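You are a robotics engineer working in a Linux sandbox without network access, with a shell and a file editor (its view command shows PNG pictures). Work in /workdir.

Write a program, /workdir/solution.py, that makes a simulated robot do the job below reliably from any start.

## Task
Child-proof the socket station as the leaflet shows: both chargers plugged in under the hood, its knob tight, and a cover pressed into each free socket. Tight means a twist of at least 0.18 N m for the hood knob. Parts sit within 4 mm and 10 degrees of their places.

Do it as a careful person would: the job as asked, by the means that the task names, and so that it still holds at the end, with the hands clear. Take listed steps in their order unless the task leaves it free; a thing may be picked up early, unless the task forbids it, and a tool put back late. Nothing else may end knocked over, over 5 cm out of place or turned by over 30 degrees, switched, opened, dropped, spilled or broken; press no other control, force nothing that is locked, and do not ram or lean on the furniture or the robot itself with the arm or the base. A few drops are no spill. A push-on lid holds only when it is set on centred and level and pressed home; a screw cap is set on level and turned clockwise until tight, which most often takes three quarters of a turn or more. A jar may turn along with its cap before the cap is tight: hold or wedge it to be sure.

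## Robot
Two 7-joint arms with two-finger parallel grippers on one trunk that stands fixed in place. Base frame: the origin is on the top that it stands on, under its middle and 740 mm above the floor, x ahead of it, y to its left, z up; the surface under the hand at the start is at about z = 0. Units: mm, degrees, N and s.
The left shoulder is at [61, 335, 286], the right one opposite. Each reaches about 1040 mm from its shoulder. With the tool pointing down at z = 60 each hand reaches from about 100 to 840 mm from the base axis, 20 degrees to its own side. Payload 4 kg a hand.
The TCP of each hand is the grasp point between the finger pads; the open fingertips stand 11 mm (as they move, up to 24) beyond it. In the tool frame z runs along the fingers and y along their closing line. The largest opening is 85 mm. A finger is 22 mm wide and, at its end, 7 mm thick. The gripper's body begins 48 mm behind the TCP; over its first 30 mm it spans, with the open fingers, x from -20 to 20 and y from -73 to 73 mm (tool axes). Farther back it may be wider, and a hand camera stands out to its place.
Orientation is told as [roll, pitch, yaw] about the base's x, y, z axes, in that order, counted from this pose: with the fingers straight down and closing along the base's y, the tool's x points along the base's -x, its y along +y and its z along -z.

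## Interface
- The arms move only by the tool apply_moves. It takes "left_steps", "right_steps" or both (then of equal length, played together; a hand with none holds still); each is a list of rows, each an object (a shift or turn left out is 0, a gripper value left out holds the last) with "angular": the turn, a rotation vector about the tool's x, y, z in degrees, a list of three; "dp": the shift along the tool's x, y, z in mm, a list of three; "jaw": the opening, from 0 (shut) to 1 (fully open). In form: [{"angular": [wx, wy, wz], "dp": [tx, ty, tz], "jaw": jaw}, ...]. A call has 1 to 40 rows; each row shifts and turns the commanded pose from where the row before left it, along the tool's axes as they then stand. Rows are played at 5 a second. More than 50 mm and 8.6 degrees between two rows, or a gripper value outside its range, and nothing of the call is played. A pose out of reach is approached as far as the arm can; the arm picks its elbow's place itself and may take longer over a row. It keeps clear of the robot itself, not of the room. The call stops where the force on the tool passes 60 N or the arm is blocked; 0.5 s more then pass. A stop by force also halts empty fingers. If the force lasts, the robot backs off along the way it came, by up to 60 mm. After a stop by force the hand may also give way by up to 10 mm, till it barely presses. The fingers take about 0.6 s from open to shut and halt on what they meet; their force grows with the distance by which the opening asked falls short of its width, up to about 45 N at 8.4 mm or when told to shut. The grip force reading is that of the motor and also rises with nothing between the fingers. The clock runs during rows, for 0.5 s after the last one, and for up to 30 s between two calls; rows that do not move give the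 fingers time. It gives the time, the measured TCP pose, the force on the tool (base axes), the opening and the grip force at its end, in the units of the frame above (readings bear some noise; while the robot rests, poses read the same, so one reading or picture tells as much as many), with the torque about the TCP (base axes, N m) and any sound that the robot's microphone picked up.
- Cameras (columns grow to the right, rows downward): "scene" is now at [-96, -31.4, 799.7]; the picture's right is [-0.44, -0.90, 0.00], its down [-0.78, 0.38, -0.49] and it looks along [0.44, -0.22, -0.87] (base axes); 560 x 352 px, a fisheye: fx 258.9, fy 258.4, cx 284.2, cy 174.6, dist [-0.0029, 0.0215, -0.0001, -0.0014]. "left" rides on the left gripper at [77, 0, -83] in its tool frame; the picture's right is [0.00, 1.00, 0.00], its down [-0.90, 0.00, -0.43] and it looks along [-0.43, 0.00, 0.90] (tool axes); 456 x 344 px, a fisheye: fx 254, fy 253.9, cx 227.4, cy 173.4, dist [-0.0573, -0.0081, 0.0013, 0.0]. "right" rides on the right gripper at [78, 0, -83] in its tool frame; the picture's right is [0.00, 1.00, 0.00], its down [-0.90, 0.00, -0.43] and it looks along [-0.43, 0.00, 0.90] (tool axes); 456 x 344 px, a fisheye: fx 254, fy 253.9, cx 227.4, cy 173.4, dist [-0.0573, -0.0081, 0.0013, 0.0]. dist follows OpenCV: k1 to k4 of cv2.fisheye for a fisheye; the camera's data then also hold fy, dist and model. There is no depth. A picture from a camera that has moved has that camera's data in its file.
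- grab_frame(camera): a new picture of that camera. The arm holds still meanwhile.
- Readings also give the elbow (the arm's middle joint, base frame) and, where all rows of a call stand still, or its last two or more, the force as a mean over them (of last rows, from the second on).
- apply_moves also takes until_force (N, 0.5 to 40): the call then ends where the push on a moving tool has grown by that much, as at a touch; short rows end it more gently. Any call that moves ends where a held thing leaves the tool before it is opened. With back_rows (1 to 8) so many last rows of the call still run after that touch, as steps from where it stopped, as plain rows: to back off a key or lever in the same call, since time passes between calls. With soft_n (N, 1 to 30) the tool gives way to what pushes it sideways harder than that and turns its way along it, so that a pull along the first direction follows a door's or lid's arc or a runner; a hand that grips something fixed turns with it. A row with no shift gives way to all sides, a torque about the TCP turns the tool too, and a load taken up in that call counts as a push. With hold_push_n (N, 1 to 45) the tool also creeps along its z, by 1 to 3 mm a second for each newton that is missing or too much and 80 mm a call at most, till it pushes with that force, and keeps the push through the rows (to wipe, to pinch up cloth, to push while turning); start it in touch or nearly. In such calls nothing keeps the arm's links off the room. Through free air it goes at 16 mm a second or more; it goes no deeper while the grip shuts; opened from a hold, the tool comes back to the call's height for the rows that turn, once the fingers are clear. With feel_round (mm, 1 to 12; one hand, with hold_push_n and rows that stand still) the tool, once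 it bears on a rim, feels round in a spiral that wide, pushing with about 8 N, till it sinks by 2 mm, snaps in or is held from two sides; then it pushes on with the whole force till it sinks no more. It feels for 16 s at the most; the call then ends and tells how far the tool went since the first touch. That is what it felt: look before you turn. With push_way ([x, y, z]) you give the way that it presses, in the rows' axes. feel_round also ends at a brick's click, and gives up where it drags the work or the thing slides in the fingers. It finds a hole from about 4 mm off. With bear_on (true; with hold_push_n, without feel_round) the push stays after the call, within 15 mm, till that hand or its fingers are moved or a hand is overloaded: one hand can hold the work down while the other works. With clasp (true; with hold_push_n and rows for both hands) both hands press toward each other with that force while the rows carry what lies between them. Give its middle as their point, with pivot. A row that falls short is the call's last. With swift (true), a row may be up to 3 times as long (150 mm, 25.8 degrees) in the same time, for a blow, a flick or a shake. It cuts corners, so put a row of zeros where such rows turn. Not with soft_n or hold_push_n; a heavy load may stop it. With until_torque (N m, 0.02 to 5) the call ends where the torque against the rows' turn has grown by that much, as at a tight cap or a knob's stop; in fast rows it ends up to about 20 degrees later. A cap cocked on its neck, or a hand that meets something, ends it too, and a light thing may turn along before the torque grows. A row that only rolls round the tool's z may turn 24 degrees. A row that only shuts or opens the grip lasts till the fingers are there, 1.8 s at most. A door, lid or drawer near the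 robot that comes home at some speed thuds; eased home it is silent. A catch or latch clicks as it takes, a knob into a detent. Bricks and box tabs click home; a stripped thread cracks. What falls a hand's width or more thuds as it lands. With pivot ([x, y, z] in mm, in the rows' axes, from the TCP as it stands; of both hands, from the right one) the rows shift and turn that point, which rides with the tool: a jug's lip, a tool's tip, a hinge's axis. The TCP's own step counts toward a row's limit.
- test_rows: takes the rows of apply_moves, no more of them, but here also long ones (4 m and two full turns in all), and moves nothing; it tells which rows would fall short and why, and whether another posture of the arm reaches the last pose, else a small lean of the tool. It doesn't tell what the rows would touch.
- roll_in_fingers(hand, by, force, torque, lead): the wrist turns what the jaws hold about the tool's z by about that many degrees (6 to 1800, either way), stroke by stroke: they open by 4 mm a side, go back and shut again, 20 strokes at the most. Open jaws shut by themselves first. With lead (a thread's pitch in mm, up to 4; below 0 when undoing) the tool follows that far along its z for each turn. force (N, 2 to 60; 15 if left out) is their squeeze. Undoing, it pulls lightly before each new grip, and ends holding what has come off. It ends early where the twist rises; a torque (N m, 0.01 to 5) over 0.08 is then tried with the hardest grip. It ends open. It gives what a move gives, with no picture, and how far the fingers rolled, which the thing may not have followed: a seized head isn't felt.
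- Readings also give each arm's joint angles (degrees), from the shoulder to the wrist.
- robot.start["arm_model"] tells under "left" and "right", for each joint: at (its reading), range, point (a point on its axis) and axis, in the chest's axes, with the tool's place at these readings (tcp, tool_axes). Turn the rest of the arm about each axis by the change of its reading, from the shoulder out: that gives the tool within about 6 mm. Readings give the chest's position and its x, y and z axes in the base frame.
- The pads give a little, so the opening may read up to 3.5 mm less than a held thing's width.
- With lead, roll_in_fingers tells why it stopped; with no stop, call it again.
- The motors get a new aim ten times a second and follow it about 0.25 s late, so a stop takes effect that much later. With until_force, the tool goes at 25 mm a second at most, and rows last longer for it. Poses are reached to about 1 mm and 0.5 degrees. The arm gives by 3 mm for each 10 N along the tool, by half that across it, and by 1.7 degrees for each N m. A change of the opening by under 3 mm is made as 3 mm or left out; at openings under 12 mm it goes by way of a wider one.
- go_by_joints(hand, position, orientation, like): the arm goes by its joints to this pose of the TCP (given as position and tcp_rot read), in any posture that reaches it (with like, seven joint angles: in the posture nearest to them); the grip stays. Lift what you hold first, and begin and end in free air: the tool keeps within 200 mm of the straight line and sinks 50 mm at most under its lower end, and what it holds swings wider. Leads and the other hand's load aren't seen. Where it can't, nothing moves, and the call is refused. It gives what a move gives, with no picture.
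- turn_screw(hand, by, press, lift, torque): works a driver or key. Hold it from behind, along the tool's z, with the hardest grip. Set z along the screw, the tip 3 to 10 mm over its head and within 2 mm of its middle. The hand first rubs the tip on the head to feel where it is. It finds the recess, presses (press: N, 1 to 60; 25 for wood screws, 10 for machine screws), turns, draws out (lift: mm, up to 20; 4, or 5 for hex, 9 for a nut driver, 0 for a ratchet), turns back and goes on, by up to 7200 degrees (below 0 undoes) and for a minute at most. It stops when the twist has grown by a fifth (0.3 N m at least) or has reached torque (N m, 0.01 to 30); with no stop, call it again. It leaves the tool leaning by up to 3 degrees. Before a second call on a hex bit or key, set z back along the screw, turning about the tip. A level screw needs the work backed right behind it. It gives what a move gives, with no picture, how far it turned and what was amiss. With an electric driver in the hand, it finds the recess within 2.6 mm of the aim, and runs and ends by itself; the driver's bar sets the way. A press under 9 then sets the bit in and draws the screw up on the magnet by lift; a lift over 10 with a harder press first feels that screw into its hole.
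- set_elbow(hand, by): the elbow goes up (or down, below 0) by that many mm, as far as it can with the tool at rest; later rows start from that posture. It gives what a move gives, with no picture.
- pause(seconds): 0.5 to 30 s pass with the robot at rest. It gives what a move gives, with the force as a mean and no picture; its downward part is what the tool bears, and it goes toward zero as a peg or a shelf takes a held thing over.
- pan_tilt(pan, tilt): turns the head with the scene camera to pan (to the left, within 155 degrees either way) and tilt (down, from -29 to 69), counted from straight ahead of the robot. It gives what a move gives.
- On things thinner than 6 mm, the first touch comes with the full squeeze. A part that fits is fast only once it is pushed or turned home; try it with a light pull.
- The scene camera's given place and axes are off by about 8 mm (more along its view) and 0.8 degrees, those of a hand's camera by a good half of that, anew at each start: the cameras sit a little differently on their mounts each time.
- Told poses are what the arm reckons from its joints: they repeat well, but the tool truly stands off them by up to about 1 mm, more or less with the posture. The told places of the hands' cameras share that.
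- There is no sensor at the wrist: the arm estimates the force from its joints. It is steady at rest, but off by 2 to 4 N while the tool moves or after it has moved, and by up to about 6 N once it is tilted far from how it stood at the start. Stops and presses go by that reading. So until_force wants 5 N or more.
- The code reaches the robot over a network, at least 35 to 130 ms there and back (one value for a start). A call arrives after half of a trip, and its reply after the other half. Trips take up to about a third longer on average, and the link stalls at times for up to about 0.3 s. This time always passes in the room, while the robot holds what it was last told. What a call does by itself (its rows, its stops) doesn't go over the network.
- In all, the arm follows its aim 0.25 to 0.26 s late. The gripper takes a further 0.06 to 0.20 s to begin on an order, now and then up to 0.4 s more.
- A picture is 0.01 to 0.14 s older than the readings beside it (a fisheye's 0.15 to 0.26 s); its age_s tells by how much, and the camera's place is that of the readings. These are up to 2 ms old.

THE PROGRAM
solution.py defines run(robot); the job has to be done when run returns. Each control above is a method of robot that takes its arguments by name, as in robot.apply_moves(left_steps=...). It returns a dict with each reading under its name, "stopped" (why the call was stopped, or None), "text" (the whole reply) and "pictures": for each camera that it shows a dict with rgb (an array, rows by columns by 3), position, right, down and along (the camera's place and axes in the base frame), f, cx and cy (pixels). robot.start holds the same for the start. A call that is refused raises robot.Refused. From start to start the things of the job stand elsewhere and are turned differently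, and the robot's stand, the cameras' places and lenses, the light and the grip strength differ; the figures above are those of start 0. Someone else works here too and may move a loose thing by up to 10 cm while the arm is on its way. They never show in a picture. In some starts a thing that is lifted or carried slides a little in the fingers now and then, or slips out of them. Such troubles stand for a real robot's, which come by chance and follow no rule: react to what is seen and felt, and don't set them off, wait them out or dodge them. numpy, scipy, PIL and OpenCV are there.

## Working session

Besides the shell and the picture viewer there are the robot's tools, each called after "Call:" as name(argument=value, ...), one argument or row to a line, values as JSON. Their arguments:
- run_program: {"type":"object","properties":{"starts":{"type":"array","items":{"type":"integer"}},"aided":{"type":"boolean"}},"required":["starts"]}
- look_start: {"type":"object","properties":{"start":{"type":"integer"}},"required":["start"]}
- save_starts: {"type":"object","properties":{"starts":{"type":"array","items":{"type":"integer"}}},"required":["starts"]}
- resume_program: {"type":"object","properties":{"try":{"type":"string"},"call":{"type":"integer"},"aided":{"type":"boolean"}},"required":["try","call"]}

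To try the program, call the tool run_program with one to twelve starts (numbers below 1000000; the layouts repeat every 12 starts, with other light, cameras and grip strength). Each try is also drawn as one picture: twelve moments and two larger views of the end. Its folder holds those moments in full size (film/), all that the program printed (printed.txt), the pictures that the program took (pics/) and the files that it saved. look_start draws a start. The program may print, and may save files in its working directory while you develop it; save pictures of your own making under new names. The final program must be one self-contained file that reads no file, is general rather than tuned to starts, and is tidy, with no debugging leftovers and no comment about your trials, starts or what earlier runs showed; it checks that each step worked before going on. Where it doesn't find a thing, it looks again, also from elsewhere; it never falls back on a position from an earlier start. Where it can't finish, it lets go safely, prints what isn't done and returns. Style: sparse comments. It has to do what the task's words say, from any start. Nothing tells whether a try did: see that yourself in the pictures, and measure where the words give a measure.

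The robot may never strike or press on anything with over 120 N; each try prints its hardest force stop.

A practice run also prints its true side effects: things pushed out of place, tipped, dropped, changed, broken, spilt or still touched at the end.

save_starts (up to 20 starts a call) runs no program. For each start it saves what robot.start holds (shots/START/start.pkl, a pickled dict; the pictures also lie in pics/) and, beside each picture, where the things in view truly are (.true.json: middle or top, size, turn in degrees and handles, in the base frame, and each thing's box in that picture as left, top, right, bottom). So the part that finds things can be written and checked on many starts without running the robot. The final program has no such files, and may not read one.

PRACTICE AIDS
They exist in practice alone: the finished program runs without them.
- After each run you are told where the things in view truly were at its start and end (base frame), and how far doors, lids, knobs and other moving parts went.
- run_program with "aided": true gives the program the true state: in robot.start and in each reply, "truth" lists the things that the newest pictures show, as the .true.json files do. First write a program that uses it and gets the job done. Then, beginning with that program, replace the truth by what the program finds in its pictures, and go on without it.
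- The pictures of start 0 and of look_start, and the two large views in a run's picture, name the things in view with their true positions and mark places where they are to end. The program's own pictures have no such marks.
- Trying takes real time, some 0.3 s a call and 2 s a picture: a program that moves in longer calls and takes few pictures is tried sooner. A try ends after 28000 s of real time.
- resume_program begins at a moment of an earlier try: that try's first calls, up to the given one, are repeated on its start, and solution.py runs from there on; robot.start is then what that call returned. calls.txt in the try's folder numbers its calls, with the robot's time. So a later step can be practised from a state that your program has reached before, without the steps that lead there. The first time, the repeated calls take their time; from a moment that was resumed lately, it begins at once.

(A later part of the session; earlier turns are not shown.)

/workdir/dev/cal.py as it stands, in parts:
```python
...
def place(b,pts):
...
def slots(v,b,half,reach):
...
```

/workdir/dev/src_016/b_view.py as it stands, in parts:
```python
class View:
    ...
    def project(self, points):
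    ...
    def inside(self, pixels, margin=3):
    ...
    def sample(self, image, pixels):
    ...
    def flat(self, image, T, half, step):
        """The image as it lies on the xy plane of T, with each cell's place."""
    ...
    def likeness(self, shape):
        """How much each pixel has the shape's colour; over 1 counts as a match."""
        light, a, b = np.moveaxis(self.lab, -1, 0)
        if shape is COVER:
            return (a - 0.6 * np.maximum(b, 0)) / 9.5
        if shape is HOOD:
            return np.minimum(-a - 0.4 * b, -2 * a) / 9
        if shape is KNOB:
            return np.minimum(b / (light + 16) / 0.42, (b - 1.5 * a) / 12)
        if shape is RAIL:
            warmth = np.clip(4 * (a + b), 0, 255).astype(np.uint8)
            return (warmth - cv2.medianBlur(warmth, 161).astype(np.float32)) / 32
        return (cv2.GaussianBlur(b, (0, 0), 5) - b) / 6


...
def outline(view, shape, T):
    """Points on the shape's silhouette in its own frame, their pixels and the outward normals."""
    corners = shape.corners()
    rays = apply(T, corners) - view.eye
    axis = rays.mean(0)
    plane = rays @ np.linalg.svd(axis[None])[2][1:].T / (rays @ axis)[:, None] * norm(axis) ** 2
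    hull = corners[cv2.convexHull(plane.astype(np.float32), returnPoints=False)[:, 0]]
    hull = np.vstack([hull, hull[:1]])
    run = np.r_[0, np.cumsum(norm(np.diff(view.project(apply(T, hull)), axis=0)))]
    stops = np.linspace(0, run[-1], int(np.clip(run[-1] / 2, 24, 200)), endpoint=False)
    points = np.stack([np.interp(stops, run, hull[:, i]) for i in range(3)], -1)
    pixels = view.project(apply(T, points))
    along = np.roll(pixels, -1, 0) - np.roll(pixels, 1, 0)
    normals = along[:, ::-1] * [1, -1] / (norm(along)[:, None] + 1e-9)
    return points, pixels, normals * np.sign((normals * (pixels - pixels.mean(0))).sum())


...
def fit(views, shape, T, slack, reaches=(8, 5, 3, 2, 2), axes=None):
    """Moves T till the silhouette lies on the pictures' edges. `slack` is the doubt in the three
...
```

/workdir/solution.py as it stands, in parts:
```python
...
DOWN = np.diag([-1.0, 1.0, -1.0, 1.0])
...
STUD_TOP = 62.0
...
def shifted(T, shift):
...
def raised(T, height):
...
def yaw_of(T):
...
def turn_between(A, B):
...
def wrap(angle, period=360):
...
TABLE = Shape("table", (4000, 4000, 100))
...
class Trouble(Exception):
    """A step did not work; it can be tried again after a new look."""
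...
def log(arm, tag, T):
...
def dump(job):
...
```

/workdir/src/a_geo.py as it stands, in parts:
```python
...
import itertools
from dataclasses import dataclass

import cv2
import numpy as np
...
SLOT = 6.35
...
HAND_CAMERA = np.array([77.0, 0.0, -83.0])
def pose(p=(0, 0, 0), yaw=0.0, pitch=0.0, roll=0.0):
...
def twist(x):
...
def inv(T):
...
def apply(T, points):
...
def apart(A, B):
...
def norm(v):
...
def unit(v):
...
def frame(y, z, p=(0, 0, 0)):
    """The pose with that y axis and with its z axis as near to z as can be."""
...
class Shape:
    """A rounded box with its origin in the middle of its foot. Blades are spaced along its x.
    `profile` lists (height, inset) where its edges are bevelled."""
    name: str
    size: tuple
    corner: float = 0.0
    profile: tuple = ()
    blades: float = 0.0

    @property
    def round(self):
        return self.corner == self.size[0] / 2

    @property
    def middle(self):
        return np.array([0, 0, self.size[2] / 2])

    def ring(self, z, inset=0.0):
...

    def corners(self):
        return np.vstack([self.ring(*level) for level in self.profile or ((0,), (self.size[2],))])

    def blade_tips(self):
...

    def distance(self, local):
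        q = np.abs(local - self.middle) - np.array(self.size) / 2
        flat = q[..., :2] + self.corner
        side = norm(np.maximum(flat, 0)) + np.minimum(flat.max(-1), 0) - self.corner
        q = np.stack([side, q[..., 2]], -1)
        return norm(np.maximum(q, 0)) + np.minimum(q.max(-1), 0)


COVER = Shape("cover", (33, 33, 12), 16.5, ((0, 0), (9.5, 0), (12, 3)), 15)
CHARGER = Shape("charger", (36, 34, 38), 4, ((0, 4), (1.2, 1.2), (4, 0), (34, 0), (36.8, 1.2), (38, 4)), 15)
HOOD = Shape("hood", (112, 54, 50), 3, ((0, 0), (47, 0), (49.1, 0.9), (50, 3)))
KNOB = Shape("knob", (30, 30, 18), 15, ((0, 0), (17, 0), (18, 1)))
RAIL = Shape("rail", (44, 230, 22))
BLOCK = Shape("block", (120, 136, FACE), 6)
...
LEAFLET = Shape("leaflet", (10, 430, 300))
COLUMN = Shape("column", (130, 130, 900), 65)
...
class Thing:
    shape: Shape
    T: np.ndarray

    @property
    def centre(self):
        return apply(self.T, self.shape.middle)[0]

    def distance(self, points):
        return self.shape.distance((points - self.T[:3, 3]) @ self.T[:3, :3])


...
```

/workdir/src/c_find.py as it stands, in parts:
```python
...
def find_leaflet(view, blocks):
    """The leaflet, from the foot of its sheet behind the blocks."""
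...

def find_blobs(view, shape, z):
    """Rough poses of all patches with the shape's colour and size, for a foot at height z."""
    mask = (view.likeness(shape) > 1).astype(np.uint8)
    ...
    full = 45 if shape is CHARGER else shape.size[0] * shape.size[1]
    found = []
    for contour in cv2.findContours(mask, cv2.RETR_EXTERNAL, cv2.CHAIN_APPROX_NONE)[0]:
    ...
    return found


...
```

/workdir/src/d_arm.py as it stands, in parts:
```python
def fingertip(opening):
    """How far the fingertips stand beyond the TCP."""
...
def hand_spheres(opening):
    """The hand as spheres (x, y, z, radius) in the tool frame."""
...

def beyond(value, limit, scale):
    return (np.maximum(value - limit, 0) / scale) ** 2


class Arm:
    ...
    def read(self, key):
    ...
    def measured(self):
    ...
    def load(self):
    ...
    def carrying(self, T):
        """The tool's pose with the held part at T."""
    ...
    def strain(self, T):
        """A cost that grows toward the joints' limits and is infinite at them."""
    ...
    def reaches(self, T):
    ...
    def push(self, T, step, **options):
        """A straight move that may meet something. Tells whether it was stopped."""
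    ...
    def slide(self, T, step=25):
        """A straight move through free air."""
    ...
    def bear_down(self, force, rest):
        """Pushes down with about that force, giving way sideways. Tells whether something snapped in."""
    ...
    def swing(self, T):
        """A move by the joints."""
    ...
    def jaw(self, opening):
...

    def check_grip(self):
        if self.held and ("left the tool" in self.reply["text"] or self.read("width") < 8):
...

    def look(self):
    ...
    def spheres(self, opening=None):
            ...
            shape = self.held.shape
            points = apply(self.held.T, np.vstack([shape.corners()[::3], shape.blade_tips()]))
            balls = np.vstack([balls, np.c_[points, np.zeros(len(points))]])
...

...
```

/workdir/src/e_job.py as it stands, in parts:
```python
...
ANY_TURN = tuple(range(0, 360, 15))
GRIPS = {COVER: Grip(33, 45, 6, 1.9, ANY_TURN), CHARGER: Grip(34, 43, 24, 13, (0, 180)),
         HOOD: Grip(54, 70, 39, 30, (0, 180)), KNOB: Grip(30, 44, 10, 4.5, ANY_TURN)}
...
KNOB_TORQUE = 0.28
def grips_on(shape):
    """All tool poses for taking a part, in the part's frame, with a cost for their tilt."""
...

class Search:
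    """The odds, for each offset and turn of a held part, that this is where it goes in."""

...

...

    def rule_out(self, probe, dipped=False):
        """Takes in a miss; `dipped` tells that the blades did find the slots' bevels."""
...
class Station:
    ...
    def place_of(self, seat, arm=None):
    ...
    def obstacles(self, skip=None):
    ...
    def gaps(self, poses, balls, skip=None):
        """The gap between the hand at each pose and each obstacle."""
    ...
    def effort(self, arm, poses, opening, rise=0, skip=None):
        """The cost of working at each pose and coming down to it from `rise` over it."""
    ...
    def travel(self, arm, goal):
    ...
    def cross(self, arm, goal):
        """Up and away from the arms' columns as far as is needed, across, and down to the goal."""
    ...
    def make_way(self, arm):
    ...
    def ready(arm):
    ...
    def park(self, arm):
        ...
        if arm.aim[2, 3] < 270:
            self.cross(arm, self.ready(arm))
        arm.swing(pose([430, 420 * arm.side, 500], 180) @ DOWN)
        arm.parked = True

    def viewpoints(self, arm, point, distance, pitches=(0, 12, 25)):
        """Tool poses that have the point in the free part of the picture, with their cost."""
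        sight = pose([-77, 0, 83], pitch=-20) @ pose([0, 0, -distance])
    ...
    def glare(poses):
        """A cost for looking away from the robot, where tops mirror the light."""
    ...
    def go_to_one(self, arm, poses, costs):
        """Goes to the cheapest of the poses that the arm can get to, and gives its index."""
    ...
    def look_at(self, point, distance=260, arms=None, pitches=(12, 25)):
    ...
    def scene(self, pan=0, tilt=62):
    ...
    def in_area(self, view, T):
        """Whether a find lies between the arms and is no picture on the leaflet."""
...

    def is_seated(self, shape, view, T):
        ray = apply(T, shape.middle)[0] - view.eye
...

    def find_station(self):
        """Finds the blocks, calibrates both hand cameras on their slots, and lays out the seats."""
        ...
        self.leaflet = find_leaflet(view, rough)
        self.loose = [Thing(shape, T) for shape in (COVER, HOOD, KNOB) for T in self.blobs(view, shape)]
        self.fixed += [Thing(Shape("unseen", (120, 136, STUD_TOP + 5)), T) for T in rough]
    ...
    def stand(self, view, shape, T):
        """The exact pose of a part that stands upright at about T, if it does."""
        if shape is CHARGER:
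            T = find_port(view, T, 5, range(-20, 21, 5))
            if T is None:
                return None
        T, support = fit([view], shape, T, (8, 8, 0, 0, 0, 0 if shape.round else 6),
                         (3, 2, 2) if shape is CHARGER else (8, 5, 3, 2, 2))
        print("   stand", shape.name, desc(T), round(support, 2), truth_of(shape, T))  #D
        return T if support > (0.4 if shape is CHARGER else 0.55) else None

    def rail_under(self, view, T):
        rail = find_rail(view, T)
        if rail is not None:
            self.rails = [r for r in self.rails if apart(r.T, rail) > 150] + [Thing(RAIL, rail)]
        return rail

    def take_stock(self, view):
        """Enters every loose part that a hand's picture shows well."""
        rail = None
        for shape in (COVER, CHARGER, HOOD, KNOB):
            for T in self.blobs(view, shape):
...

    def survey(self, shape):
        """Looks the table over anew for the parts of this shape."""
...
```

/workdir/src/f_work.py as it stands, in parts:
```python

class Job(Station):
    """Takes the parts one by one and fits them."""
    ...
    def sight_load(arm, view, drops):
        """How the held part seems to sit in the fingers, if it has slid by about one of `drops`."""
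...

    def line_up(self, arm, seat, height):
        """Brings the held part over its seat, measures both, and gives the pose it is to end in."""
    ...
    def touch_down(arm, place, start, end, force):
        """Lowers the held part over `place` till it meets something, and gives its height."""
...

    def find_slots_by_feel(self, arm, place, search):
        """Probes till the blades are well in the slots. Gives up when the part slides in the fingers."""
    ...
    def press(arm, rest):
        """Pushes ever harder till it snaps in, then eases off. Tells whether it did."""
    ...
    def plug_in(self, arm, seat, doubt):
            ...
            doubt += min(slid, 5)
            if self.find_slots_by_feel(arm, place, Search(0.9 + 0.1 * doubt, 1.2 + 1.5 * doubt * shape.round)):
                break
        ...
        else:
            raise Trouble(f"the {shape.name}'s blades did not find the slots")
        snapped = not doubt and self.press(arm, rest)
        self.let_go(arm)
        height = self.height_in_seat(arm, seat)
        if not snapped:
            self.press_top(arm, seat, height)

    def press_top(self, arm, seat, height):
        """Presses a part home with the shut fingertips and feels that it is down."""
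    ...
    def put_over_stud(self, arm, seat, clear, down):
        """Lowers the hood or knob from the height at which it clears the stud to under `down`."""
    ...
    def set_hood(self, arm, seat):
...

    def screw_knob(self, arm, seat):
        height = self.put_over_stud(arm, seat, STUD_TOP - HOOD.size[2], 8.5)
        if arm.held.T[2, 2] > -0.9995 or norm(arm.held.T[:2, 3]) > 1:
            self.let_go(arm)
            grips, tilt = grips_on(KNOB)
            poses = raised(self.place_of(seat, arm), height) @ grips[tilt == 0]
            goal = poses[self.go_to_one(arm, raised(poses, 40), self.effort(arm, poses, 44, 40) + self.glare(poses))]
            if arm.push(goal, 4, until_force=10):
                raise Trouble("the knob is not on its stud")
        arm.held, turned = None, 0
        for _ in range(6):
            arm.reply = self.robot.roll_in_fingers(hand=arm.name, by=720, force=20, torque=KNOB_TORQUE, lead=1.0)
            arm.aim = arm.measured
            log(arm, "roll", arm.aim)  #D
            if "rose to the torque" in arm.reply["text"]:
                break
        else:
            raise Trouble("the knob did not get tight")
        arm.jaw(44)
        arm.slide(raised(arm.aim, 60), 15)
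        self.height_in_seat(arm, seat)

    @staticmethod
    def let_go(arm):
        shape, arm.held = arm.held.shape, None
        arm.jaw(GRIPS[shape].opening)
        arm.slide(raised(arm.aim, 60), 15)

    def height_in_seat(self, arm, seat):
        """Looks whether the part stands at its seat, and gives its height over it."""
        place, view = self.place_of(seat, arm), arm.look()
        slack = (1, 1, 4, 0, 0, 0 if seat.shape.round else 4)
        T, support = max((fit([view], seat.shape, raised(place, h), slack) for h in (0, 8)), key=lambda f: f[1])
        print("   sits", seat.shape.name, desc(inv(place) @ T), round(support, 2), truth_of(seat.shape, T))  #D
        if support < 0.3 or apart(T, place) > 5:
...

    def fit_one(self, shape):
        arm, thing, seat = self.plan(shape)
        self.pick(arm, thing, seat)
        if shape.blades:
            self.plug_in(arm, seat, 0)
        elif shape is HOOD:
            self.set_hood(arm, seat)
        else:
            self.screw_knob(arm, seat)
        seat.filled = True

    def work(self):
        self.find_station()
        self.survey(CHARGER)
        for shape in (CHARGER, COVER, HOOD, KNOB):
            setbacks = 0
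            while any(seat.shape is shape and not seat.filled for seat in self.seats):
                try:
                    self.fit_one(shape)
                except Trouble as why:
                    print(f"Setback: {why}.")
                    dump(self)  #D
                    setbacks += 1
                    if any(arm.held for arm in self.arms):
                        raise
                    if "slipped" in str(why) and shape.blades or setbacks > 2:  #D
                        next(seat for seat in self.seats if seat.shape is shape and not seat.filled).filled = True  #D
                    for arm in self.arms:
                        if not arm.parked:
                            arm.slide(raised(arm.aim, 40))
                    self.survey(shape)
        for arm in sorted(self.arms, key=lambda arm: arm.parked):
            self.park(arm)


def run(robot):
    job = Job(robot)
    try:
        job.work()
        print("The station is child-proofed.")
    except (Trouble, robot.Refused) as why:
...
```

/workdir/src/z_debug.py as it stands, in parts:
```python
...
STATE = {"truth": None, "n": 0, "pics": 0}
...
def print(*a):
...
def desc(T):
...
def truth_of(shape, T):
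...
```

View /workdir/dev/v1.png

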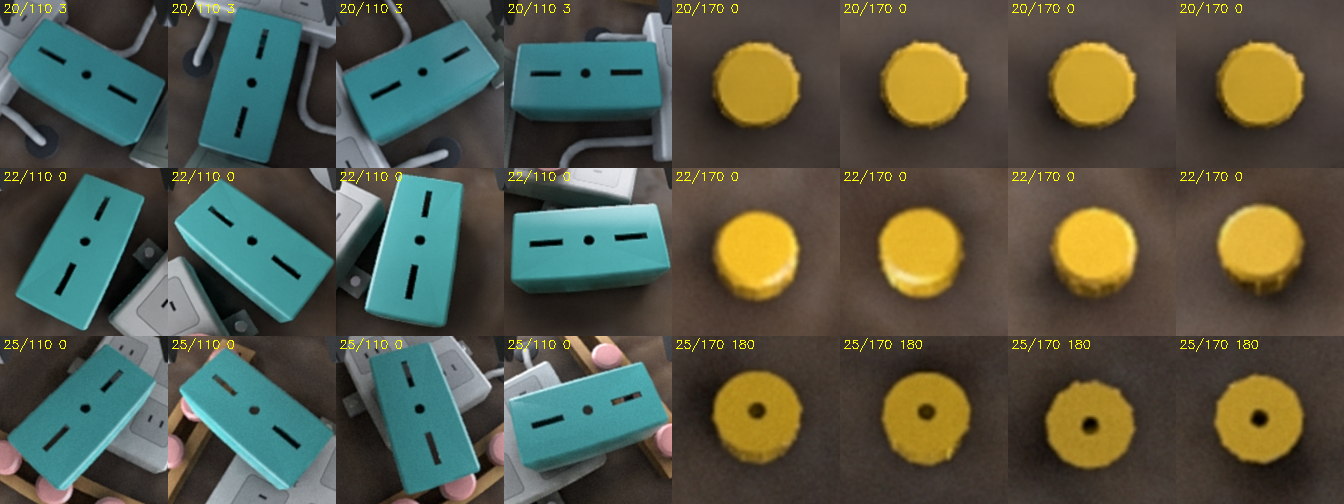

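```bash
cd /workdir && grep -h "   rail" runs/01[56]_*/printed.txt runs/018_*/log.txt | sed -E 's/.*\(np.float32\(([0-9.]+)\).*/\1/' | sort -n | awk '{a[NR]=$1} END{print NR, a[1],a[2],a[3],a[5],a[10],a[20],a[int(NR/2)],a[NR]}'; grep -h "   stand" runs/018_*/log.txt | sed -E 's/\[[^]]*\]//' | awk '{print $2,$3}' | sort -k1,1 -k2n | awk '{n[$1]++; if(n[$1]<=8) s[$1]=s[$1]" "$2} END{for(k in s) print k,n[k],s[k]}'
python3 - <<'E'
def sub(p,a,b):
    s=open(p).read(); assert s.count(a)==1,(p,a,s.count(a)); open(p,'w').write(s.replace(a,b))
def between(p,a,b,new):
    s=open(p).read(); i=s.index(a); k=s.index(b,i) if b else len(s); open(p,'w').write(s[:i]+new+s[k:])
p='src/a_geo.py'
sub(p,'''    `profile` lists (height, inset) where its edges are bevelled."""''','''    `profile` lists (height, inset) where its edges are bevelled; `marks` are holes in an end."""''')
sub(p,'''    blades: float = 0.0
''','''    blades: float = 0.0
    marks: tuple = ()
''')
between(p,'    def corners(self)','    def distance(self, local)','''    @cached_property
    def corners(self):
        return np.vstack([self.ring(*level) for level in self.profile or ((0,), (self.size[2],))])

    @cached_property
    def prongs(self):
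        """The corners of each blade."""
        box = np.array(list(itertools.product((-0.75, 0.75), (-3.15, 3.15), (0, -self.blades))))
        return [box + [x, 0, 0] for x in (SLOT, -SLOT) if self.blades]

''')
sub(p,'from dataclasses import dataclass\n','from dataclasses import dataclass\nfrom functools import cached_property\n')
between(p,'CHARGER = Shape','RAIL = Shape','''CHARGER = Shape("charger", (36, 34, 38), 4, ((0, 4), (1.2, 1.2), (4, 0), (34, 0), (36.8, 1.2), (38, 4)), 15,
                ((-3, 0, 38), (3, 0, 38)))
PORT = Shape("port", (13, 3.5, 38))
HOOD = Shape("hood", (112, 54, 50), 3, ((0, 0), (47, 0), (49.1, 0.9), (50, 3)), 0,
             ((-33, 0, 50), (0, 0, 50), (33, 0, 50)))
KNOB = Shape("knob", (30, 30, 18), 15, ((0, 0), (17, 0), (18, 1)), 0, ((0, 0, 0),))
''')
sub(p,'''    shape: Shape
    T: np.ndarray
''','''    """`state` is "glimpsed" while its pose is rough, and "fallen" if it may lie anyhow."""
    shape: Shape
    T: np.ndarray
    state: str = "standing"
''')
p='src/b_view.py'
sub(p,'corners = shape.corners()','corners = shape.corners')
sub(p,'''        return (cv2.GaussianBlur(b, (0, 0), 5) - b) / 6
''','''        if shape is CHARGER:
            return np.minimum(self.coolness(), 1 + (np.percentile(light, 40) + 14 - light) / 8)
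        return (cv2.GaussianBlur(b, (0, 0), 5) - b) / 6

    def coolness(self):
        """Over 1 where a pixel lacks the brown of the table."""
        red, green, blue = np.moveaxis(cv2.GaussianBlur(self.rgb, (0, 0), 1), -1, 0)
        warmth = (red - blue) / (red + green + blue + 30)
        cool, warm = np.percentile(warmth, (10, 65))
        return 2 * (warm - warmth) / max(warm - cool, 0.03)

    def silhouette(self, things, margin):
        mask = np.zeros(self.grey.shape, np.uint8)
        for thing in things:
            pixels = self.project(apply(thing.T, thing.shape.corners))
            if self.inside(pixels, -20).any():
                cv2.fillConvexPoly(mask, cv2.convexHull(pixels.round().astype(np.int32)), 1)
        return cv2.dilate(mask, np.ones((2 * margin + 1,) * 2)) > 0
''')
p='src/c_find.py'
between(p,'def find_blobs','    found = []','''def find_blobs(view, shape, z, known):
    """Rough poses of the unknown patches with the shape's colour and size, for a foot at height z."""
    mask = ((view.likeness(shape) > 1) & ~view.silhouette(known, 2)).astype(np.uint8)
    if shape is CHARGER:
        mask = cv2.morphologyEx(mask, cv2.MORPH_OPEN, np.ones((int(5000 / view.eye[2]),) * 2))
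    height = z + shape.size[2] * (1 if shape is PORT else 0.6)
    full = shape.size[0] * shape.size[1]
''')
open(p,'a').write('''

class Clue:
    """What one picture shows of a part near a point, laid on a plane across the line of sight."""

    def __init__(self, view, shape, point, known):
        self.shape, self.eye, self.step = shape, view.eye, shape.size[0] / 55
        self.range = norm(point - view.eye)
        plane = frame(unit(np.cross(point - view.eye, [0, 0, 1])), point - view.eye, point)
        self.back = inv(plane)
        body = self.vote(view.likeness(shape)) * ~view.silhouette(known, 1)
        blades = self.vote(view.coolness()) if shape is CHARGER else body
        dark = 6 * (1 - view.grey / (cv2.medianBlur(view.grey.astype(np.uint8), 15) + 1.0))
        marks = self.vote(view.likeness(PORT) if shape is CHARGER else dark)
        self.body, self.blades, self.marks = (view.flat(image.astype(np.float32), plane, [64 * self.step] * 2, self.step)[0]
                                              for image in (body, blades, cv2.dilate(marks, np.ones((3, 3)))))

    @staticmethod
    def vote(likeness):
        return np.clip(2 * (likeness - 1), -1, 1)

    def cells(self, T, points):
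        q = apply(self.back @ T, points)
        return q[:, 1::-1] * self.range / (self.range + q[:, 2:]) / self.step + 64

    def score(self, T):
        """How well a part at T explains the picture, by its outline, its blades and its marks."""
        mask = np.zeros(self.body.shape, np.uint8)
        for label, points in [(2, prong) for prong in self.shape.prongs] + [(1, self.shape.corners)]:
            cv2.fillConvexPoly(mask, cv2.convexHull((self.cells(T, points) * 16).astype(np.int32)), label, shift=4)
        total = self.body[mask == 1].sum() + 2 * self.blades[mask == 2].sum()
        for mark in self.shape.marks:
            facing = (1 if mark[2] else -1) * T[:3, 2] @ unit(self.eye - apply(T, mark)[0])
            k, i = np.clip(self.cells(T, [mark])[0].round().astype(int), 0, 128)
            total += 100 * np.clip(facing - 0.2, 0, 0.5) * self.marks[i, k]
        return total


def find_middle(views, shape, near, known):
    """The point round `near` that has the part's colour in all pictures."""
    steps = np.arange(-60, 61, 4)
    points = np.stack(np.meshgrid(near[0] + steps, near[1] + steps, np.arange(5, 110, 4)), -1).reshape(31, -1, 3)
    total = 0
    for view in views:
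        image = ((view.likeness(shape) > 1) & ~view.silhouette(known, 1)).astype(np.float32)
        blur = 0.35 * shape.size[1] * view.focal[0] / norm(near - view.eye)
        total = total + view.sample(cv2.GaussianBlur(image, (0, 0), blur), view.project(points))
    return points.reshape(-1, 3)[(total - norm(points - near) / 150).argmax()]


def find_fallen(views, shape, near, known):
    """The pose of a part that lies anyhow, and the share of its outline that lies on edges."""
    middle = find_middle(views, shape, near, known)
    clues = [Clue(view, shape, middle, known) for view in views]
    foot, rng = pose(-shape.middle), np.random.default_rng(0)

    def score(M):
        return sum(clue.score(M @ foot) for clue in clues)

    def climb(M, size, tries):
        best = score(M)
        for scale in np.geomspace(size, 0.3, tries):
            trial = M @ twist(rng.normal(0, scale, 6) * [1, 1, 1, 4, 4, 4] * (rng.random(6) < 0.5))
            value = score(trial)
            if value > best:
                best, M = value, trial
        return best, M

    def best_of(poses, count, size):
        ranked = sorted(poses, key=score, reverse=True)[:count]
        return max((climb(M, size, 200) for M in ranked), key=lambda found: found[0])[1]

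    M = best_of([pose(middle, yaw, tilt) @ pose(yaw=spin) for tilt in (0, 25, 50, 90, 135, 180)
                 for yaw in range(0, 360, 20) for spin in (0, 90)], 6, 3)
    turns = ([pose(yaw=spin, roll=flip) for spin in range(0, 180, 10) for flip in (0, 180)] if shape.round
             else [twist(np.r_[0, 0, 0, turn]) for turn in Rotation.create_group("O").as_rotvec(degrees=True)])
    M = best_of([M @ turn for turn in turns], 6, 1.5)
    return fit(views, shape, M @ foot, (2, 2, 2, 4, 4, 0 if shape.round else 4), (2, 2), M)
''')
p='src/d_arm.py'
sub(p,'np.vstack([shape.corners()[::3], shape.blade_tips()])','np.vstack([shape.corners[::3], *shape.prongs])')
sub(p,'''def beyond(''','''def hands_gap(A, B, opening):
    """The gap between two open hands, at pose A and at each of the poses B."""
    balls = hand_spheres(opening)
    spans = norm(apply(A, balls[:, :3])[:, None] - apply(B, balls[:, :3])[:, None])
    return (spans - balls[:, 3] - balls[:, 3:]).min((1, 2))


def beyond(''')
p='src/e_job.py'
sub(p,'''class Search:''','''def holds_on(thing):
    """Tool poses, in the part's frame, that take it from above as it lies, with a cost for their tilt."""
    shape, grip, R = thing.shape, GRIPS[thing.shape], thing.T[:3, :3]
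    lines = [R @ pose(yaw=turn)[:3, 1] for turn in grip.turns]
    lines += [side * R[:, 2 if shape is HOOD else 0] for side in (1, -1) if not shape.round]
    poses, costs = [], []
    for line, tilt, aside in itertools.product(lines, (0, 15, -15, 30, -30), (-36, 36) if shape is HOOD else (0,)):
        if abs(line[2]) < 0.9:
            point = frame(line, [0, 0, -1], thing.centre + aside * R[:, 0])
            poses.append(inv(thing.T) @ point @ pose(pitch=tilt) @ pose([0, 0, 4 - fingertip(grip.width)]))
            costs.append((tilt / 10) ** 2)
    return np.array(poses), np.array(costs)


def take_over_costs(shape, hold):
    """The cost of each proper grip on a part that the other hand has at `hold`."""
    grips, costs = grips_on(shape)
    gap = np.min([hands_gap(hold, grips @ pose([0, 0, -back]), GRIPS[shape].opening) for back in (0, 25)], 0)
    return np.where(gap > 2, costs + beyond(-gap, -18, 2), np.inf)


class Search:''')
between(p,'    def is_seated','    def find_station','''    def known(self, shape, loose=False):
        things = [Thing(shape, self.place_of(seat)) for seat in self.seats if seat.filled and seat.shape is shape]
        return things + [t for t in self.loose if loose and t.shape is shape and t.state != "glimpsed"]

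    def blobs(self, view, shape):
        found = find_blobs(view, PORT if shape is CHARGER else shape, RAIL.size[2] * bool(shape.blades), self.known(shape))
        return [T for T in found if self.in_area(view, T)]

    def glimpse(self, view):
        return [Thing(shape, T, "glimpsed") for shape in (COVER, HOOD, KNOB) for T in self.blobs(view, shape)]

''')
sub(p,'[Thing(shape, T) for shape in (COVER, HOOD, KNOB) for T in self.blobs(view, shape)]','self.glimpse(view)')
sub(p,'''        """The exact pose of a part that stands upright at about T, if it does."""
        if shape is CHARGER:''','''        """The exact pose of a part that rests at about T, if it does."""
        if shape is CHARGER and T[2, 2] > 0.99:''')
between(p,'    def survey(',None,'''    def missing(self, shape):
        return sum(seat.shape is shape for seat in self.seats) - len(self.known(shape, True))

    def survey(self, shape, last_seen=None):
        """Looks the table over anew for the parts of this shape."""
        view = self.scene()
        self.leaflet = find_leaflet(view, self.faces) or self.leaflet
        self.loose = [t for t in self.loose if t.shape is CHARGER and shape is not CHARGER] + self.glimpse(view)
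        spots = [t.centre for t in self.loose if t.shape is COVER and shape.blades]
        while spots:
            group = [p for p in spots if norm(p - spots[0]) < 190]
            spots = [p for p in spots if norm(p - spots[0]) >= 190]
            self.take_stock(self.look_at(np.mean(group, 0)))
        spots = [t.centre for t in self.loose if t.shape is shape and t.state == "glimpsed"]
        spots += [np.r_[last_seen[:2], 20]] if last_seen is not None else []
        spots += [np.array([x, y, 20]) for x in (300, 130, 440) for y in (220, -60, -340)]
        tried = []
        for spot in spots:
            if self.missing(shape) > 0:
                self.hunt(shape, spot, tried)
        self.loose = [t for t in self.loose if t.shape is not shape or t.state != "glimpsed"]
        print("   loose", [(t.shape.name, t.state[0], t.T[:2, 3].round().tolist()) for t in self.loose])  #D

    def hunt(self, shape, spot, tried):
        """Looks round the spot for a part that is missing."""
        try:
            view = self.look_at(spot, 280)
            if shape.blades:
                self.take_stock(view)
            finds = [T[:3, 3] + shape.middle for T in find_blobs(view, shape, 0, self.known(shape, True))
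                     if self.in_area(view, T) and norm(T[:3, 3] - spot) < 220]
            for point in sorted(finds, key=lambda p: norm(p - spot))[:3]:
                if self.missing(shape) > 0 and all(norm(point - other) > 25 for other in tried):
                    tried.append(point)
                    self.study(shape, point)
        except Blocked:
            pass

    def study(self, shape, point):
        """Looks at a find from several sides and enters it as it lies."""
        options = [(arm, *self.viewpoints(arm, point, 140 + shape.size[0], (-35, -27, -18, -5))) for arm in self.arms]
        arm, poses, costs = min(options, key=lambda o: np.sort(np.minimum(o[2], 50))[:40].sum() + 60 * o[0].parked)
        sights = unit(apply(poses, HAND_CAMERA)[:, 0] - point)
        line = point + sights[:, None] * np.arange(20, 150, 10)[:, None]
        hidden = np.min([t.distance(line) for t in self.obstacles() if t.shape in (BLOCK, RAIL, HOOD, LEAFLET, COLUMN)
                         and t.shape is not shape], 0).min(1)
        costs = costs + 40 * (sights[:, 2] - 0.55) + beyond(-hidden, -12, 4)
        self.make_way(arm)
        arm.jaw(85)
        views = []
        for _ in range(4):
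            i = self.go_to_one(arm, poses, costs)
            views.append(arm.look())
            costs = costs + 80 * np.maximum(unit(sights[:, :2]) @ unit(sights[i, :2]) - 0.2, 0) ** 2
        known = self.known(shape, True)
        T, support = find_fallen(views, shape, point, known)
        thing = Thing(shape, T, "fallen")
        print("   study", shape.name, "pic", STATE["pics"], point, desc(T), round(support, 2), truth_of(shape, T))  #D
        room = min(t.distance(thing.centre) for t in self.obstacles() if t.state != "glimpsed")
        if support > 0.45 and room > 3:
            self.loose = [t for t in self.loose if t.shape is not shape or t.state != "glimpsed" or apart(t.T, T) > 40]
            self.loose.append(thing)
''')
E
```

```text
217 0.09 0.09 0.09 0.1 0.43 0.46 0.58 0.78
knob 49  0.12 0.22 0.22 0.27 0.28 0.28 0.28 0.28
charger 28  0.67 0.68 0.72 0.73 0.78 0.78 0.79 0.81
hood 26  0.04 0.09 0.09 0.11 0.14 0.24 0.26 0.34
cover 120  0.5 0.65 0.69 0.71 0.78 0.78 0.79 0.8
```

```bash
cd /workdir && python3 - <<'E'
def sub(p,a,b):
    s=open(p).read(); assert s.count(a)==1,(p,a,s.count(a)); open(p,'w').write(s.replace(a,b))
def between(p,a,b,new):
    s=open(p).read(); i=s.index(a); k=s.index(b,i) if b else len(s); open(p,'w').write(s[:i]+new+s[k:])
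p='src/f_work.py'
between(p,'class Job(Station)','    @staticmethod\n    def sight_load','''class Handling(Station):
    """Taking parts up, passing them on and putting them down."""

    def taking(self, arm, thing, grips, skip):
        """The cost of taking the thing with each of the grips."""
        poses = thing.T @ grips
        slope = abs(poses[:, 2, 1])
        return (self.effort(arm, poses, GRIPS[thing.shape].opening, 70, skip) + self.glare(poses)
                + np.where(slope < 0.4, (slope / 0.05) ** 2, np.inf))

    def relocate(self, view, thing):
        """Finds the thing again and tells how far it has moved."""
        before = thing.T
        if thing.state == "fallen":
            T = self.stand(view, thing.shape, before)
        else:
            self.loose.remove(thing)
            self.take_stock(view)
            near = [t for t in self.loose if t.shape is thing.shape and t.state == "standing"
                    and (not t.shape.blades or apart(t.T, before) < 30)]
            T = None
            if near:
                self.loose[self.loose.index(near[0])] = thing
                turn = wrap(yaw_of(near[0].T) - yaw_of(before), 180) * (thing.shape is not KNOB)
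                T, thing.state = pose(near[0].T[:3, 3], yaw_of(before) + turn), "standing"
        if T is None:
            raise Trouble(f"the {thing.shape.name} is not where it was")
        thing.T = T
        return apart(before, T) + norm(turn_between(before, T))

    def pick(self, arm, thing, grips, rate):
        """Takes the thing with the grip that `rate` finds cheapest."""
        barred = 0
        self.make_way(arm)
        arm.jaw(GRIPS[thing.shape].opening)
        for _ in range(10):
            costs = rate() + barred
            if not np.isfinite(costs.min()):
                break
            choice = grips[costs.argmin()]
            print("   grip", desc(choice @ DOWN), costs.min())  #D
            try:
                self.travel(arm, raised(thing.T @ choice, 70))
                if self.relocate(arm.look(), thing) > 10:
                    continue
                if arm.reaches(thing.T @ choice) and self.close_on(arm, thing, choice):
                    return
            except Blocked as why:  #D
                print("   blocked", why)  #D
            except Blocked:
                pass
            barred = barred + np.where(norm(grips[:, :3, 0] - choice[:3, 0]) < 0.3, 30, 0)
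        raise Trouble(f"the {thing.shape.name} could not be taken")

    def close_on(self, arm, thing, choice):
        shape, goal = thing.shape, thing.T @ choice
        up = frame(goal[:3, 1], [0, 0, 1])[:3, 2]
        arm.slide(shifted(goal, up * (45 if thing.state == "fallen" else 30)))
        arm.push(goal, 5, until_force=10)
        T = self.stand(arm.look(), shape, thing.T) if norm(arm.measured[:3, 3] - goal[:3, 3]) < 2.5 else None
        taken = T is not None and apart(T, thing.T) < 3 and self.grasp(arm, shape, T)
        if taken:
            self.loose.remove(thing)
            arm.bias = inv(self.sight_load(arm, arm.look(), (0,))) @ arm.held.T
        arm.push(shifted(arm.aim, 24 * up), 6)
        arm.slide(raised(arm.aim, 40))
        return taken

    @staticmethod
    def grasp(arm, shape, T):
        """Shuts the fingers on a part at T, which the pads centre and square. Tells whether it is held."""
        T = inv(arm.measured) @ T @ pose(shape.middle)
        arm.jaw(0)
        if abs(arm.read("width") - GRIPS[shape].width) > 6:
            arm.jaw(GRIPS[shape].opening)
            return False
        line = unit(T[1, :3] * [1, 1, 0]) if shape.round else np.round(T[1, :3] / abs(T[1, :3]).max() * 0.51)
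        T[:3, :3] = Rotation.align_vectors([0, 1, 0], T[:3, :3] @ line)[0].as_matrix() @ T[:3, :3]
        arm.held = Thing(shape, shifted(T, [0, -T[1, 3], 0]) @ pose(-shape.middle))
        return True

    def meeting(self, giver, taker, grip):
        """Poses in the air at which one hand can take the part from the other, with their cost."""
        turns = np.tile(np.eye(4), (2500, 1, 1))
        turns[:, :3, :3] = Rotation.random(len(turns), random_state=0).as_matrix()
        poses = np.vstack([shifted(turns, [x, 0, z]) for x, z in ((380, 190), (420, 240), (330, 300))])
        costs = poses[:, 2, 3] / 50
        for arm, tools in ((giver, giver.carrying(poses)), (taker, poses @ grip)):
            wrists = apply(tools, [0, 0, -arm.links[2]])[:, 0]
            costs = costs + arm.strain(tools) + arm.strain(tools @ pose([0, 0, -90])) + beyond(-arm.side * wrists[:, 1], -220, 40)
        best = np.argsort(costs)[:60]
        poses, costs = poses[best], costs[best]
        for tools in (giver.carrying(poses), poses @ grip):
            costs = costs + beyond(-self.gaps(tools, hand_spheres(85)).min(1), -50, 8)
        return poses, costs

    def hand_over(self, giver):
        """Passes the part to the other hand, which takes it the right way up."""
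        taker, shape = self.arms[giver is self.arms[0]], giver.held.shape
        opening = GRIPS[shape].opening
        grip = grips_on(shape)[0][take_over_costs(shape, inv(giver.held.T)).argmin()]
        poses, costs = self.meeting(giver, taker, grip)
        print("   meeting", desc(grip @ DOWN), costs.min(), desc(poses[costs.argmin()]))  #D
        self.go_to_one(giver, giver.carrying(poses), costs)
        taker.jaw(opening)
        taker.swing(giver.load @ grip @ pose([0, 0, -90]))
        try:
            T = giver.load
            for back in (45, 0):
                views = [giver.look(), taker.look()]
                T, support = fit(views, shape, T, (4, 4, 4, 2, 2, 0 if shape.round else 2), (12, 8, 5, 3, 2), T)
                print("   offered", desc(inv(giver.load) @ T), round(support, 2), truth_of(shape, T))  #D
                if taker.push(T @ grip @ pose([0, 0, -back]), 6, until_force=12):
                    raise Trouble("the hands got in each other's way")
            if not self.grasp(taker, shape, T):
                raise Trouble(f"the other hand missed the {shape.name}")
            giver.held = None
            giver.jaw(opening + 6)
        finally:
            empty = taker if giver.held else giver
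            empty.push(empty.aim @ pose([0, 0, -90]), 10)
            self.stow(empty)
            taker.parked = empty is taker
        taker.bias = inv(self.sight_load(taker, taker.look(), (0,))) @ taker.held.T
        return taker

    def put_down(self, arm):
        """Lays the held part on a free spot of the table."""
        spots = np.array([[x, y, 10] for x in range(140, 420, 20) for y in range(-300, 320, 20)], float)
        room = np.min([t.distance(spots) for t in self.obstacles() if t.shape is not TABLE], 0)
        best = np.argsort(norm(spots - arm.aim[:3, 3]) / 100 + beyond(-room, -75, 8))[:5]
        poses = np.array([pose([*spots[i, :2], 130], turn) @ DOWN for i in best for turn in ANY_TURN])
        self.go_to_one(arm, poses, arm.strain(poses) + np.arange(len(poses)) // len(ANY_TURN))
        arm.push(raised(arm.aim, -110), 5, until_force=7)
        self.let_go(arm)

    @staticmethod
    def let_go(arm):
        shape, arm.held = arm.held.shape, None
        arm.jaw(GRIPS[shape].opening)
        arm.slide(raised(arm.aim, 60), 15)

''')
sub(p,'''    def line_up(''','''
class Job(Handling):
    """Takes the parts one by one and fits them."""

    def options(self, arm, thing, seats):
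        """For each seat, the cost of each proper grip on the thing with this arm."""
        grips, tilt = grips_on(thing.shape)
        cost = self.taking(arm, thing, grips, thing) + tilt
        flips = range(0, 360, 90 if thing.shape is KNOB else 180)
        opening = GRIPS[thing.shape].opening
        return [cost + np.min([self.effort(arm, self.place_of(seat) @ pose(yaw=flip) @ grips, opening, 60, thing)
                               for flip in flips], 0) for seat in seats]

    def plan(self, shape):
        """The next part of this shape to take, its seat, the arm for it and the cost."""
        seats = [seat for seat in self.seats if seat.shape is shape and not seat.filled]
        things = [thing for thing in self.loose if thing.shape is shape]
        things = [thing for thing in things if thing.state == "fallen"][:1] or things
        if not things:
            raise Trouble(f"no loose {shape.name} is in sight")
        costs = np.array([[np.min(self.options(arm, t, seats), 1) for t in things] for arm in self.arms])
        costs = np.minimum(costs, 1000) + np.array([arm.parked for arm in self.arms])[:, None, None]
        best, arms = costs.min(0), costs.argmin(0)
        i, k = min(zip(*linear_sum_assignment(best)), key=lambda p: best[p] + 5 * self.arms[arms[p]].parked)
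        print("   plan", shape.name, things[i].T[:2, 3], self.place_of(seats[k])[:2, 3], costs[:, i, k])  #D
        return things[i], seats[k], self.arms[arms[i, k]], best[i, k]

    def fetch(self, shape):
        """Gets a part into a hand the right way up. Gives the arm, the seat and whether it had fallen."""
        thing, seat, arm, cost = self.plan(shape)
        if cost > (45 if thing.state == "fallen" else 500):
            holds, costs = holds_on(thing)
            costs = costs + [take_over_costs(shape, hold).min() for hold in holds]
            giver = min(self.arms, key=lambda arm: (self.taking(arm, thing, holds, None) + costs).min())
            least = (self.taking(giver, thing, holds, None) + costs).min()
            print("   holds", giver.name, least)  #D
            if least < min(cost, 1000):
                self.pick(giver, thing, holds, lambda: self.taking(giver, thing, holds, None) + costs)
                return self.hand_over(giver), seat, True
        self.pick(arm, thing, grips_on(shape)[0], lambda: self.options(arm, thing, [seat])[0])
        return arm, seat, thing.state == "fallen"

    def line_up(''')
between(p,'''    @staticmethod
    def let_go(arm):
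        shape, arm.held = arm.held.shape, None
        arm.jaw(GRIPS[shape].opening)
        arm.slide(raised(arm.aim, 60), 15)

    def height_in_seat''','    def height_in_seat','')
between(p,'    def find_slots_by_feel','    @staticmethod\n    def press(','''    def feel_for_slots(self, arm, place, search):
        """Probes till the blades are well in the slots. Breaks off if the part slides in the fingers."""
        blades = arm.held.shape.blades
        for _ in range(60):
            probe = search.best()
            trial = place @ pose([*probe[:2], 0], probe[2])
            rest = arm.force
            depth = blades - self.touch_down(arm, trial, blades + 3, blades - 11, 11)
            first = depth  #D
            for force in (14, 18):
                if 2.2 < depth < 5.5:
                    arm.bear_down(force, rest)
                    depth = blades + place[2, 3] - arm.load[2, 3]
            print("   probe", probe, round(first, 1), round(depth, 1))  #D
            if depth > 4:
                return True
            arm.push(arm.carrying(raised(trial, blades + (6 if depth > 1.2 else 3))), 5)
            if depth < -1.2:
                return False
            search.rule_out(probe, depth > 1.2)
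        raise Trouble(f"the {arm.held.shape.name}'s blades did not find the slots")

''')
sub(p,'self.find_slots_by_feel(','self.feel_for_slots(')
sub(p,'''            raise Trouble(f"the {shape.name}'s blades did not find the slots")
        snapped''','''            raise Trouble(f"the {shape.name} keeps sliding in the fingers")
        snapped''')
sub(p,'''        height = self.height_in_seat(arm, seat)
        if not snapped:
            self.press_top(arm, seat, height)

    def press_top(self, arm, seat, height):''','''        if self.height_in_seat(arm, seat) > 3 or not snapped:
            self.press_top(arm, seat)

    def press_top(self, arm, seat):''')
between(p,'    def screw_knob','    def height_in_seat','''    def screw_knob(self, arm, seat):
        height = self.put_over_stud(arm, seat, STUD_TOP - HOOD.size[2], 8.5)
        opening = GRIPS[KNOB].opening
        if arm.held.T[2, 2] > -0.9995 or norm(arm.held.T[:2, 3]) > 1 or abs(height - 5.8) > 1.5:
            self.let_go(arm)
            grips, tilt = grips_on(KNOB)
            poses = raised(self.place_of(seat, arm), 5.8) @ grips[tilt == 0]
            goal = poses[self.go_to_one(arm, raised(poses, 40), self.effort(arm, poses, opening, 40) + self.glare(poses))]
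            if arm.push(goal, 4, until_force=10):
                raise Trouble("the knob is not on its stud")
        arm.held = None
        for _ in range(7):
            arm.roll(720, torque=KNOB_TORQUE, lead=1.0)
            if "rose to the torque" in arm.reply["text"] and self.twist_felt(arm) > 0.2:
                break
        else:
            raise Trouble("the knob did not get tight")
        arm.slide(raised(arm.aim, 60), 15)
        if self.height_in_seat(arm, seat) > 3:
            raise Trouble("the knob is tight but not down on the hood")

    @staticmethod
    def twist_felt(arm):
        """Turns the knob a little further in the hardest grip, and gives the twist that this takes."""
        arm.jaw(0)
        twists = []
        for _ in range(4):
            arm.push(arm.aim @ pose(yaw=2), 5)
            twists.append(arm.read("moment")[2])
        arm.jaw(GRIPS[KNOB].opening)
        print("   twists", twists)  #D
        return np.mean(twists[1:])

''')
between(p,'    def fit_one',None,'''    def fit_one(self, shape):
        arm, seat, fallen = self.fetch(shape)
        if shape.blades:
            self.plug_in(arm, seat, 4 * fallen)
        elif shape is HOOD:
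            self.set_hood(arm, seat)
        else:
            self.screw_knob(arm, seat)
        seat.filled = True

    def withdraw(self):
        """Lifts the hands off the work and empties them. Gives where the last one was."""
        last = None
        for arm in self.arms:
            if not arm.parked:
                arm.aim = arm.measured
                last = arm.aim[:3, 3]
                arm.push(raised(arm.aim, np.clip(150 - last[2], 0, 50)), 10)
                if arm.held:
                    self.put_down(arm)
                    last = arm.aim[:3, 3]
        return last

    def fit_all(self, shape):
        setbacks, upset = 0, False
        while any(seat.shape is shape and not seat.filled for seat in self.seats):
            try:
                if upset:
                    self.survey(shape, self.withdraw())
                self.fit_one(shape)
                upset = False
            except Trouble as why:
                print(f"Setback: {why}.")
                dump(self)  #D
                setbacks, upset = setbacks + 1, True
                if setbacks > (12 if shape is COVER else 6):
                    raise

    def work(self):
        self.find_station()
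        self.survey(CHARGER)
        for shape in (CHARGER, COVER, HOOD, KNOB):
            self.fit_all(shape)

    def clear_hands(self):
        self.withdraw()
        for arm in sorted(self.arms, key=lambda arm: arm.parked):
            self.park(arm)


def run(robot):
    job = Job(robot)
    for step in (job.work, job.clear_hands):
        try:
            step()
        except (Trouble, robot.Refused) as why:
            print(f"Stopped: {why}.")
    left = [seat.shape.name for seat in job.seats if not seat.filled] if job.seats else ["all parts"]
    print(f"Not fitted: {', '.join(left)}." if left else "The station is child-proofed.")
''')
sub('src/d_arm.py','''    def check_grip(''','''    def roll(self, angle, **options):
        self.reply = self.robot.roll_in_fingers(hand=self.name, by=angle, force=20, **options)
        self.aim = self.measured
        log(self, "roll", self.aim)  #D

    def check_grip(''')
sub('src/e_job.py','''            self.cross(arm, self.ready(arm))
        arm.swing(''','''            self.cross(arm, self.ready(arm))
        self.stow(arm)

    @staticmethod
    def stow(arm):
        arm.swing(''')
E
cat > dev/drop.py <<'E'


DROPS = {}
_line_up = Job.line_up


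def _dropping(self, arm, seat, height):
    k = seat.shape.name
    rng = STATE.setdefault("rng", np.random.default_rng(int(self.robot.start["pictures"]["scene"]["rgb"].sum()) % 100000))
    DROPS[k] = DROPS.get(k, 0) + 1
    if DROPS[k] in {"charger": (1,), "cover": (1, 4, 7), "hood": (1,), "knob": (1,)}[k]:
        a, b = arm.aim[:3, 3], self.place_of(seat)[:3, 3]
        spot = a + (b - a) * rng.uniform(0.2, 1.1)
        poses = np.array([pose([*spot[:2], rng.uniform(110, 160) + 40 * (k in ("hood", "knob"))], y, rng.uniform(-10, 45)) @ DOWN for y in ANY_TURN])
        self.go_to_one(arm, poses, self.effort(arm, poses, 60) + rng.uniform(0, 5, len(poses)))
        arm.jaw(arm.read("width") + 8)
        self.robot.pause(seconds=1)
        arm.jaw(0)
        arm.check_grip()
    return _line_up(self, arm, seat, height)


Job.line_up = _dropping
E
cat src/*.py dev/drop.py > solution.py; python3 -m pyflakes solution.py 2>/dev/null | head
```

```text
(no output)
```

Call:
run_program(
  starts=[20,22],
  aided=true,
)

```text
start 20: the program ran to its end; ended at 1786 s after 939 calls; force stops 0; side effects: none; picture: runs/022_start20/film.png
truly, at the start (base frame, mm): charger hood middle [346.0, 322.0, 25.0], turned -98.0 degrees; wall charger middle [329.0, 241.0, 34.0], turned -89.0 degrees; wall charger middle [273.0, 239.0, 34.0], turned -89.0 degrees; socket cover middle [217.0, 238.0, 21.0], turned -89.0 degrees; socket cover middle [161.0, 236.0, 21.0], turned -89.0 degrees; socket cover middle [323.0, -339.0, 21.0], turned -98.0 degrees; socket cover middle [268.0, -331.0, 21.0], turned -98.0 degrees; socket cover middle [212.0, -324.0, 21.0], turned -98.0 degrees; socket cover middle [157.0, -316.0, 21.0], turned -98.0 degrees; hood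 knob middle [212.0, 340.0, 9.0], turned 164.0 degrees; socket leaflet middle [565.0, -39.0, 133.0], turned -95.0 degrees; plug rail middle [240.0, -327.0, 11.0], turned -98.0 degrees; plug rail middle [245.0, 238.0, 11.0], turned -89.0 degrees
truly, at the end (base frame, mm): charger hood middle [346.0, 322.0, 25.0], turned -98.0 degrees; wall charger middle [333.0, 190.0, 17.0], turned 177.0 degrees; wall charger middle [300.0, 123.0, 46.0], turned -180.0 degrees; socket cover middle [217.0, 238.0, 21.0], turned -88.0 degrees; socket cover middle [162.0, 237.0, 21.0], turned -88.0 degrees; socket cover middle [323.0, -339.0, 21.0], turned -98.0 degrees; socket cover middle [268.0, -331.0, 21.0], turned -98.0 degrees; socket cover middle [212.0, -324.0, 21.0], turned -98.0 degrees; socket cover middle [157.0, -316.0, 21.0], turned -98.0 degrees; hood knob middle [212.0, 340.0, 9.0], turned 164.0 degrees
Setback: the charger slipped out of the fingers.
Setback: no loose charger is in sight.
Setback: no loose charger is in sight.
Setback: no loose charger is in sight.
Setback: no loose charger is in sight.
Setback: no loose charger is in sight.
Setback: no loose charger is in sight.
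Stopped: no loose charger is in sight.
Not fitted: cover, charger, cover, cover, cover, cover, cover, hood, knob.

start 22: the program ran to its end; ended at 1513 s after 735 calls; force stops 0; side effects: none; picture: runs/022_start22/film.png
truly, at the start (base frame, mm): charger hood middle [323.0, 338.0, 25.0], turned -73.0 degrees; wall charger middle [315.0, 238.0, 34.0], turned -85.0 degrees; wall charger middle [259.0, 233.0, 34.0], turned -85.0 degrees; socket cover middle [204.0, 229.0, 21.0], turned -85.0 degrees; socket cover middle [148.0, 225.0, 21.0], turned -85.0 degrees; socket cover middle [397.0, -366.0, 21.0], turned -89.0 degrees; socket cover middle [341.0, -367.0, 21.0], turned -89.0 degrees; socket cover middle [285.0, -368.0, 21.0], turned -89.0 degrees; socket cover middle [229.0, -368.0, 21.0], turned -89.0 degrees; hood knob middle [216.0, 321.0, 9.0], turned 176.0 degrees; socket leaflet middle [576.0, -62.0, 133.0], turned -85.0 degrees; plug rail middle [232.0, 231.0, 11.0], turned -85.0 degrees; plug rail middle [313.0, -367.0, 11.0], turned -89.0 degrees
truly, at the end (base frame, mm): charger hood middle [323.0, 338.0, 25.0], turned -73.0 degrees; wall charger middle [345.0, 195.0, 27.0], turned 170.0 degrees; wall charger middle [300.0, 123.0, 46.0], turned 180.0 degrees; socket cover middle [204.0, 229.0, 21.0], turned -85.0 degrees; socket cover middle [148.0, 225.0, 21.0], turned -85.0 degrees; socket cover middle [397.0, -366.0, 21.0], turned -89.0 degrees; socket cover middle [341.0, -367.0, 21.0], turned -89.0 degrees; socket cover middle [285.0, -368.0, 21.0], turned -89.0 degrees; socket cover middle [229.0, -368.0, 21.0], turned -89.0 degrees; hood knob middle [216.0, 321.0, 9.0], turned 176.0 degrees
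Setback: the charger slipped out of the fingers.
Setback: no loose charger is in sight.
Setback: no loose charger is in sight.
Setback: no loose charger is in sight.
Setback: no loose charger is in sight.
Setback: no loose charger is in sight.
Setback: no loose charger is in sight.
Stopped: no loose charger is in sight.
Not fitted: cover, charger, cover, cover, cover, cover, cover, hood, knob.
```

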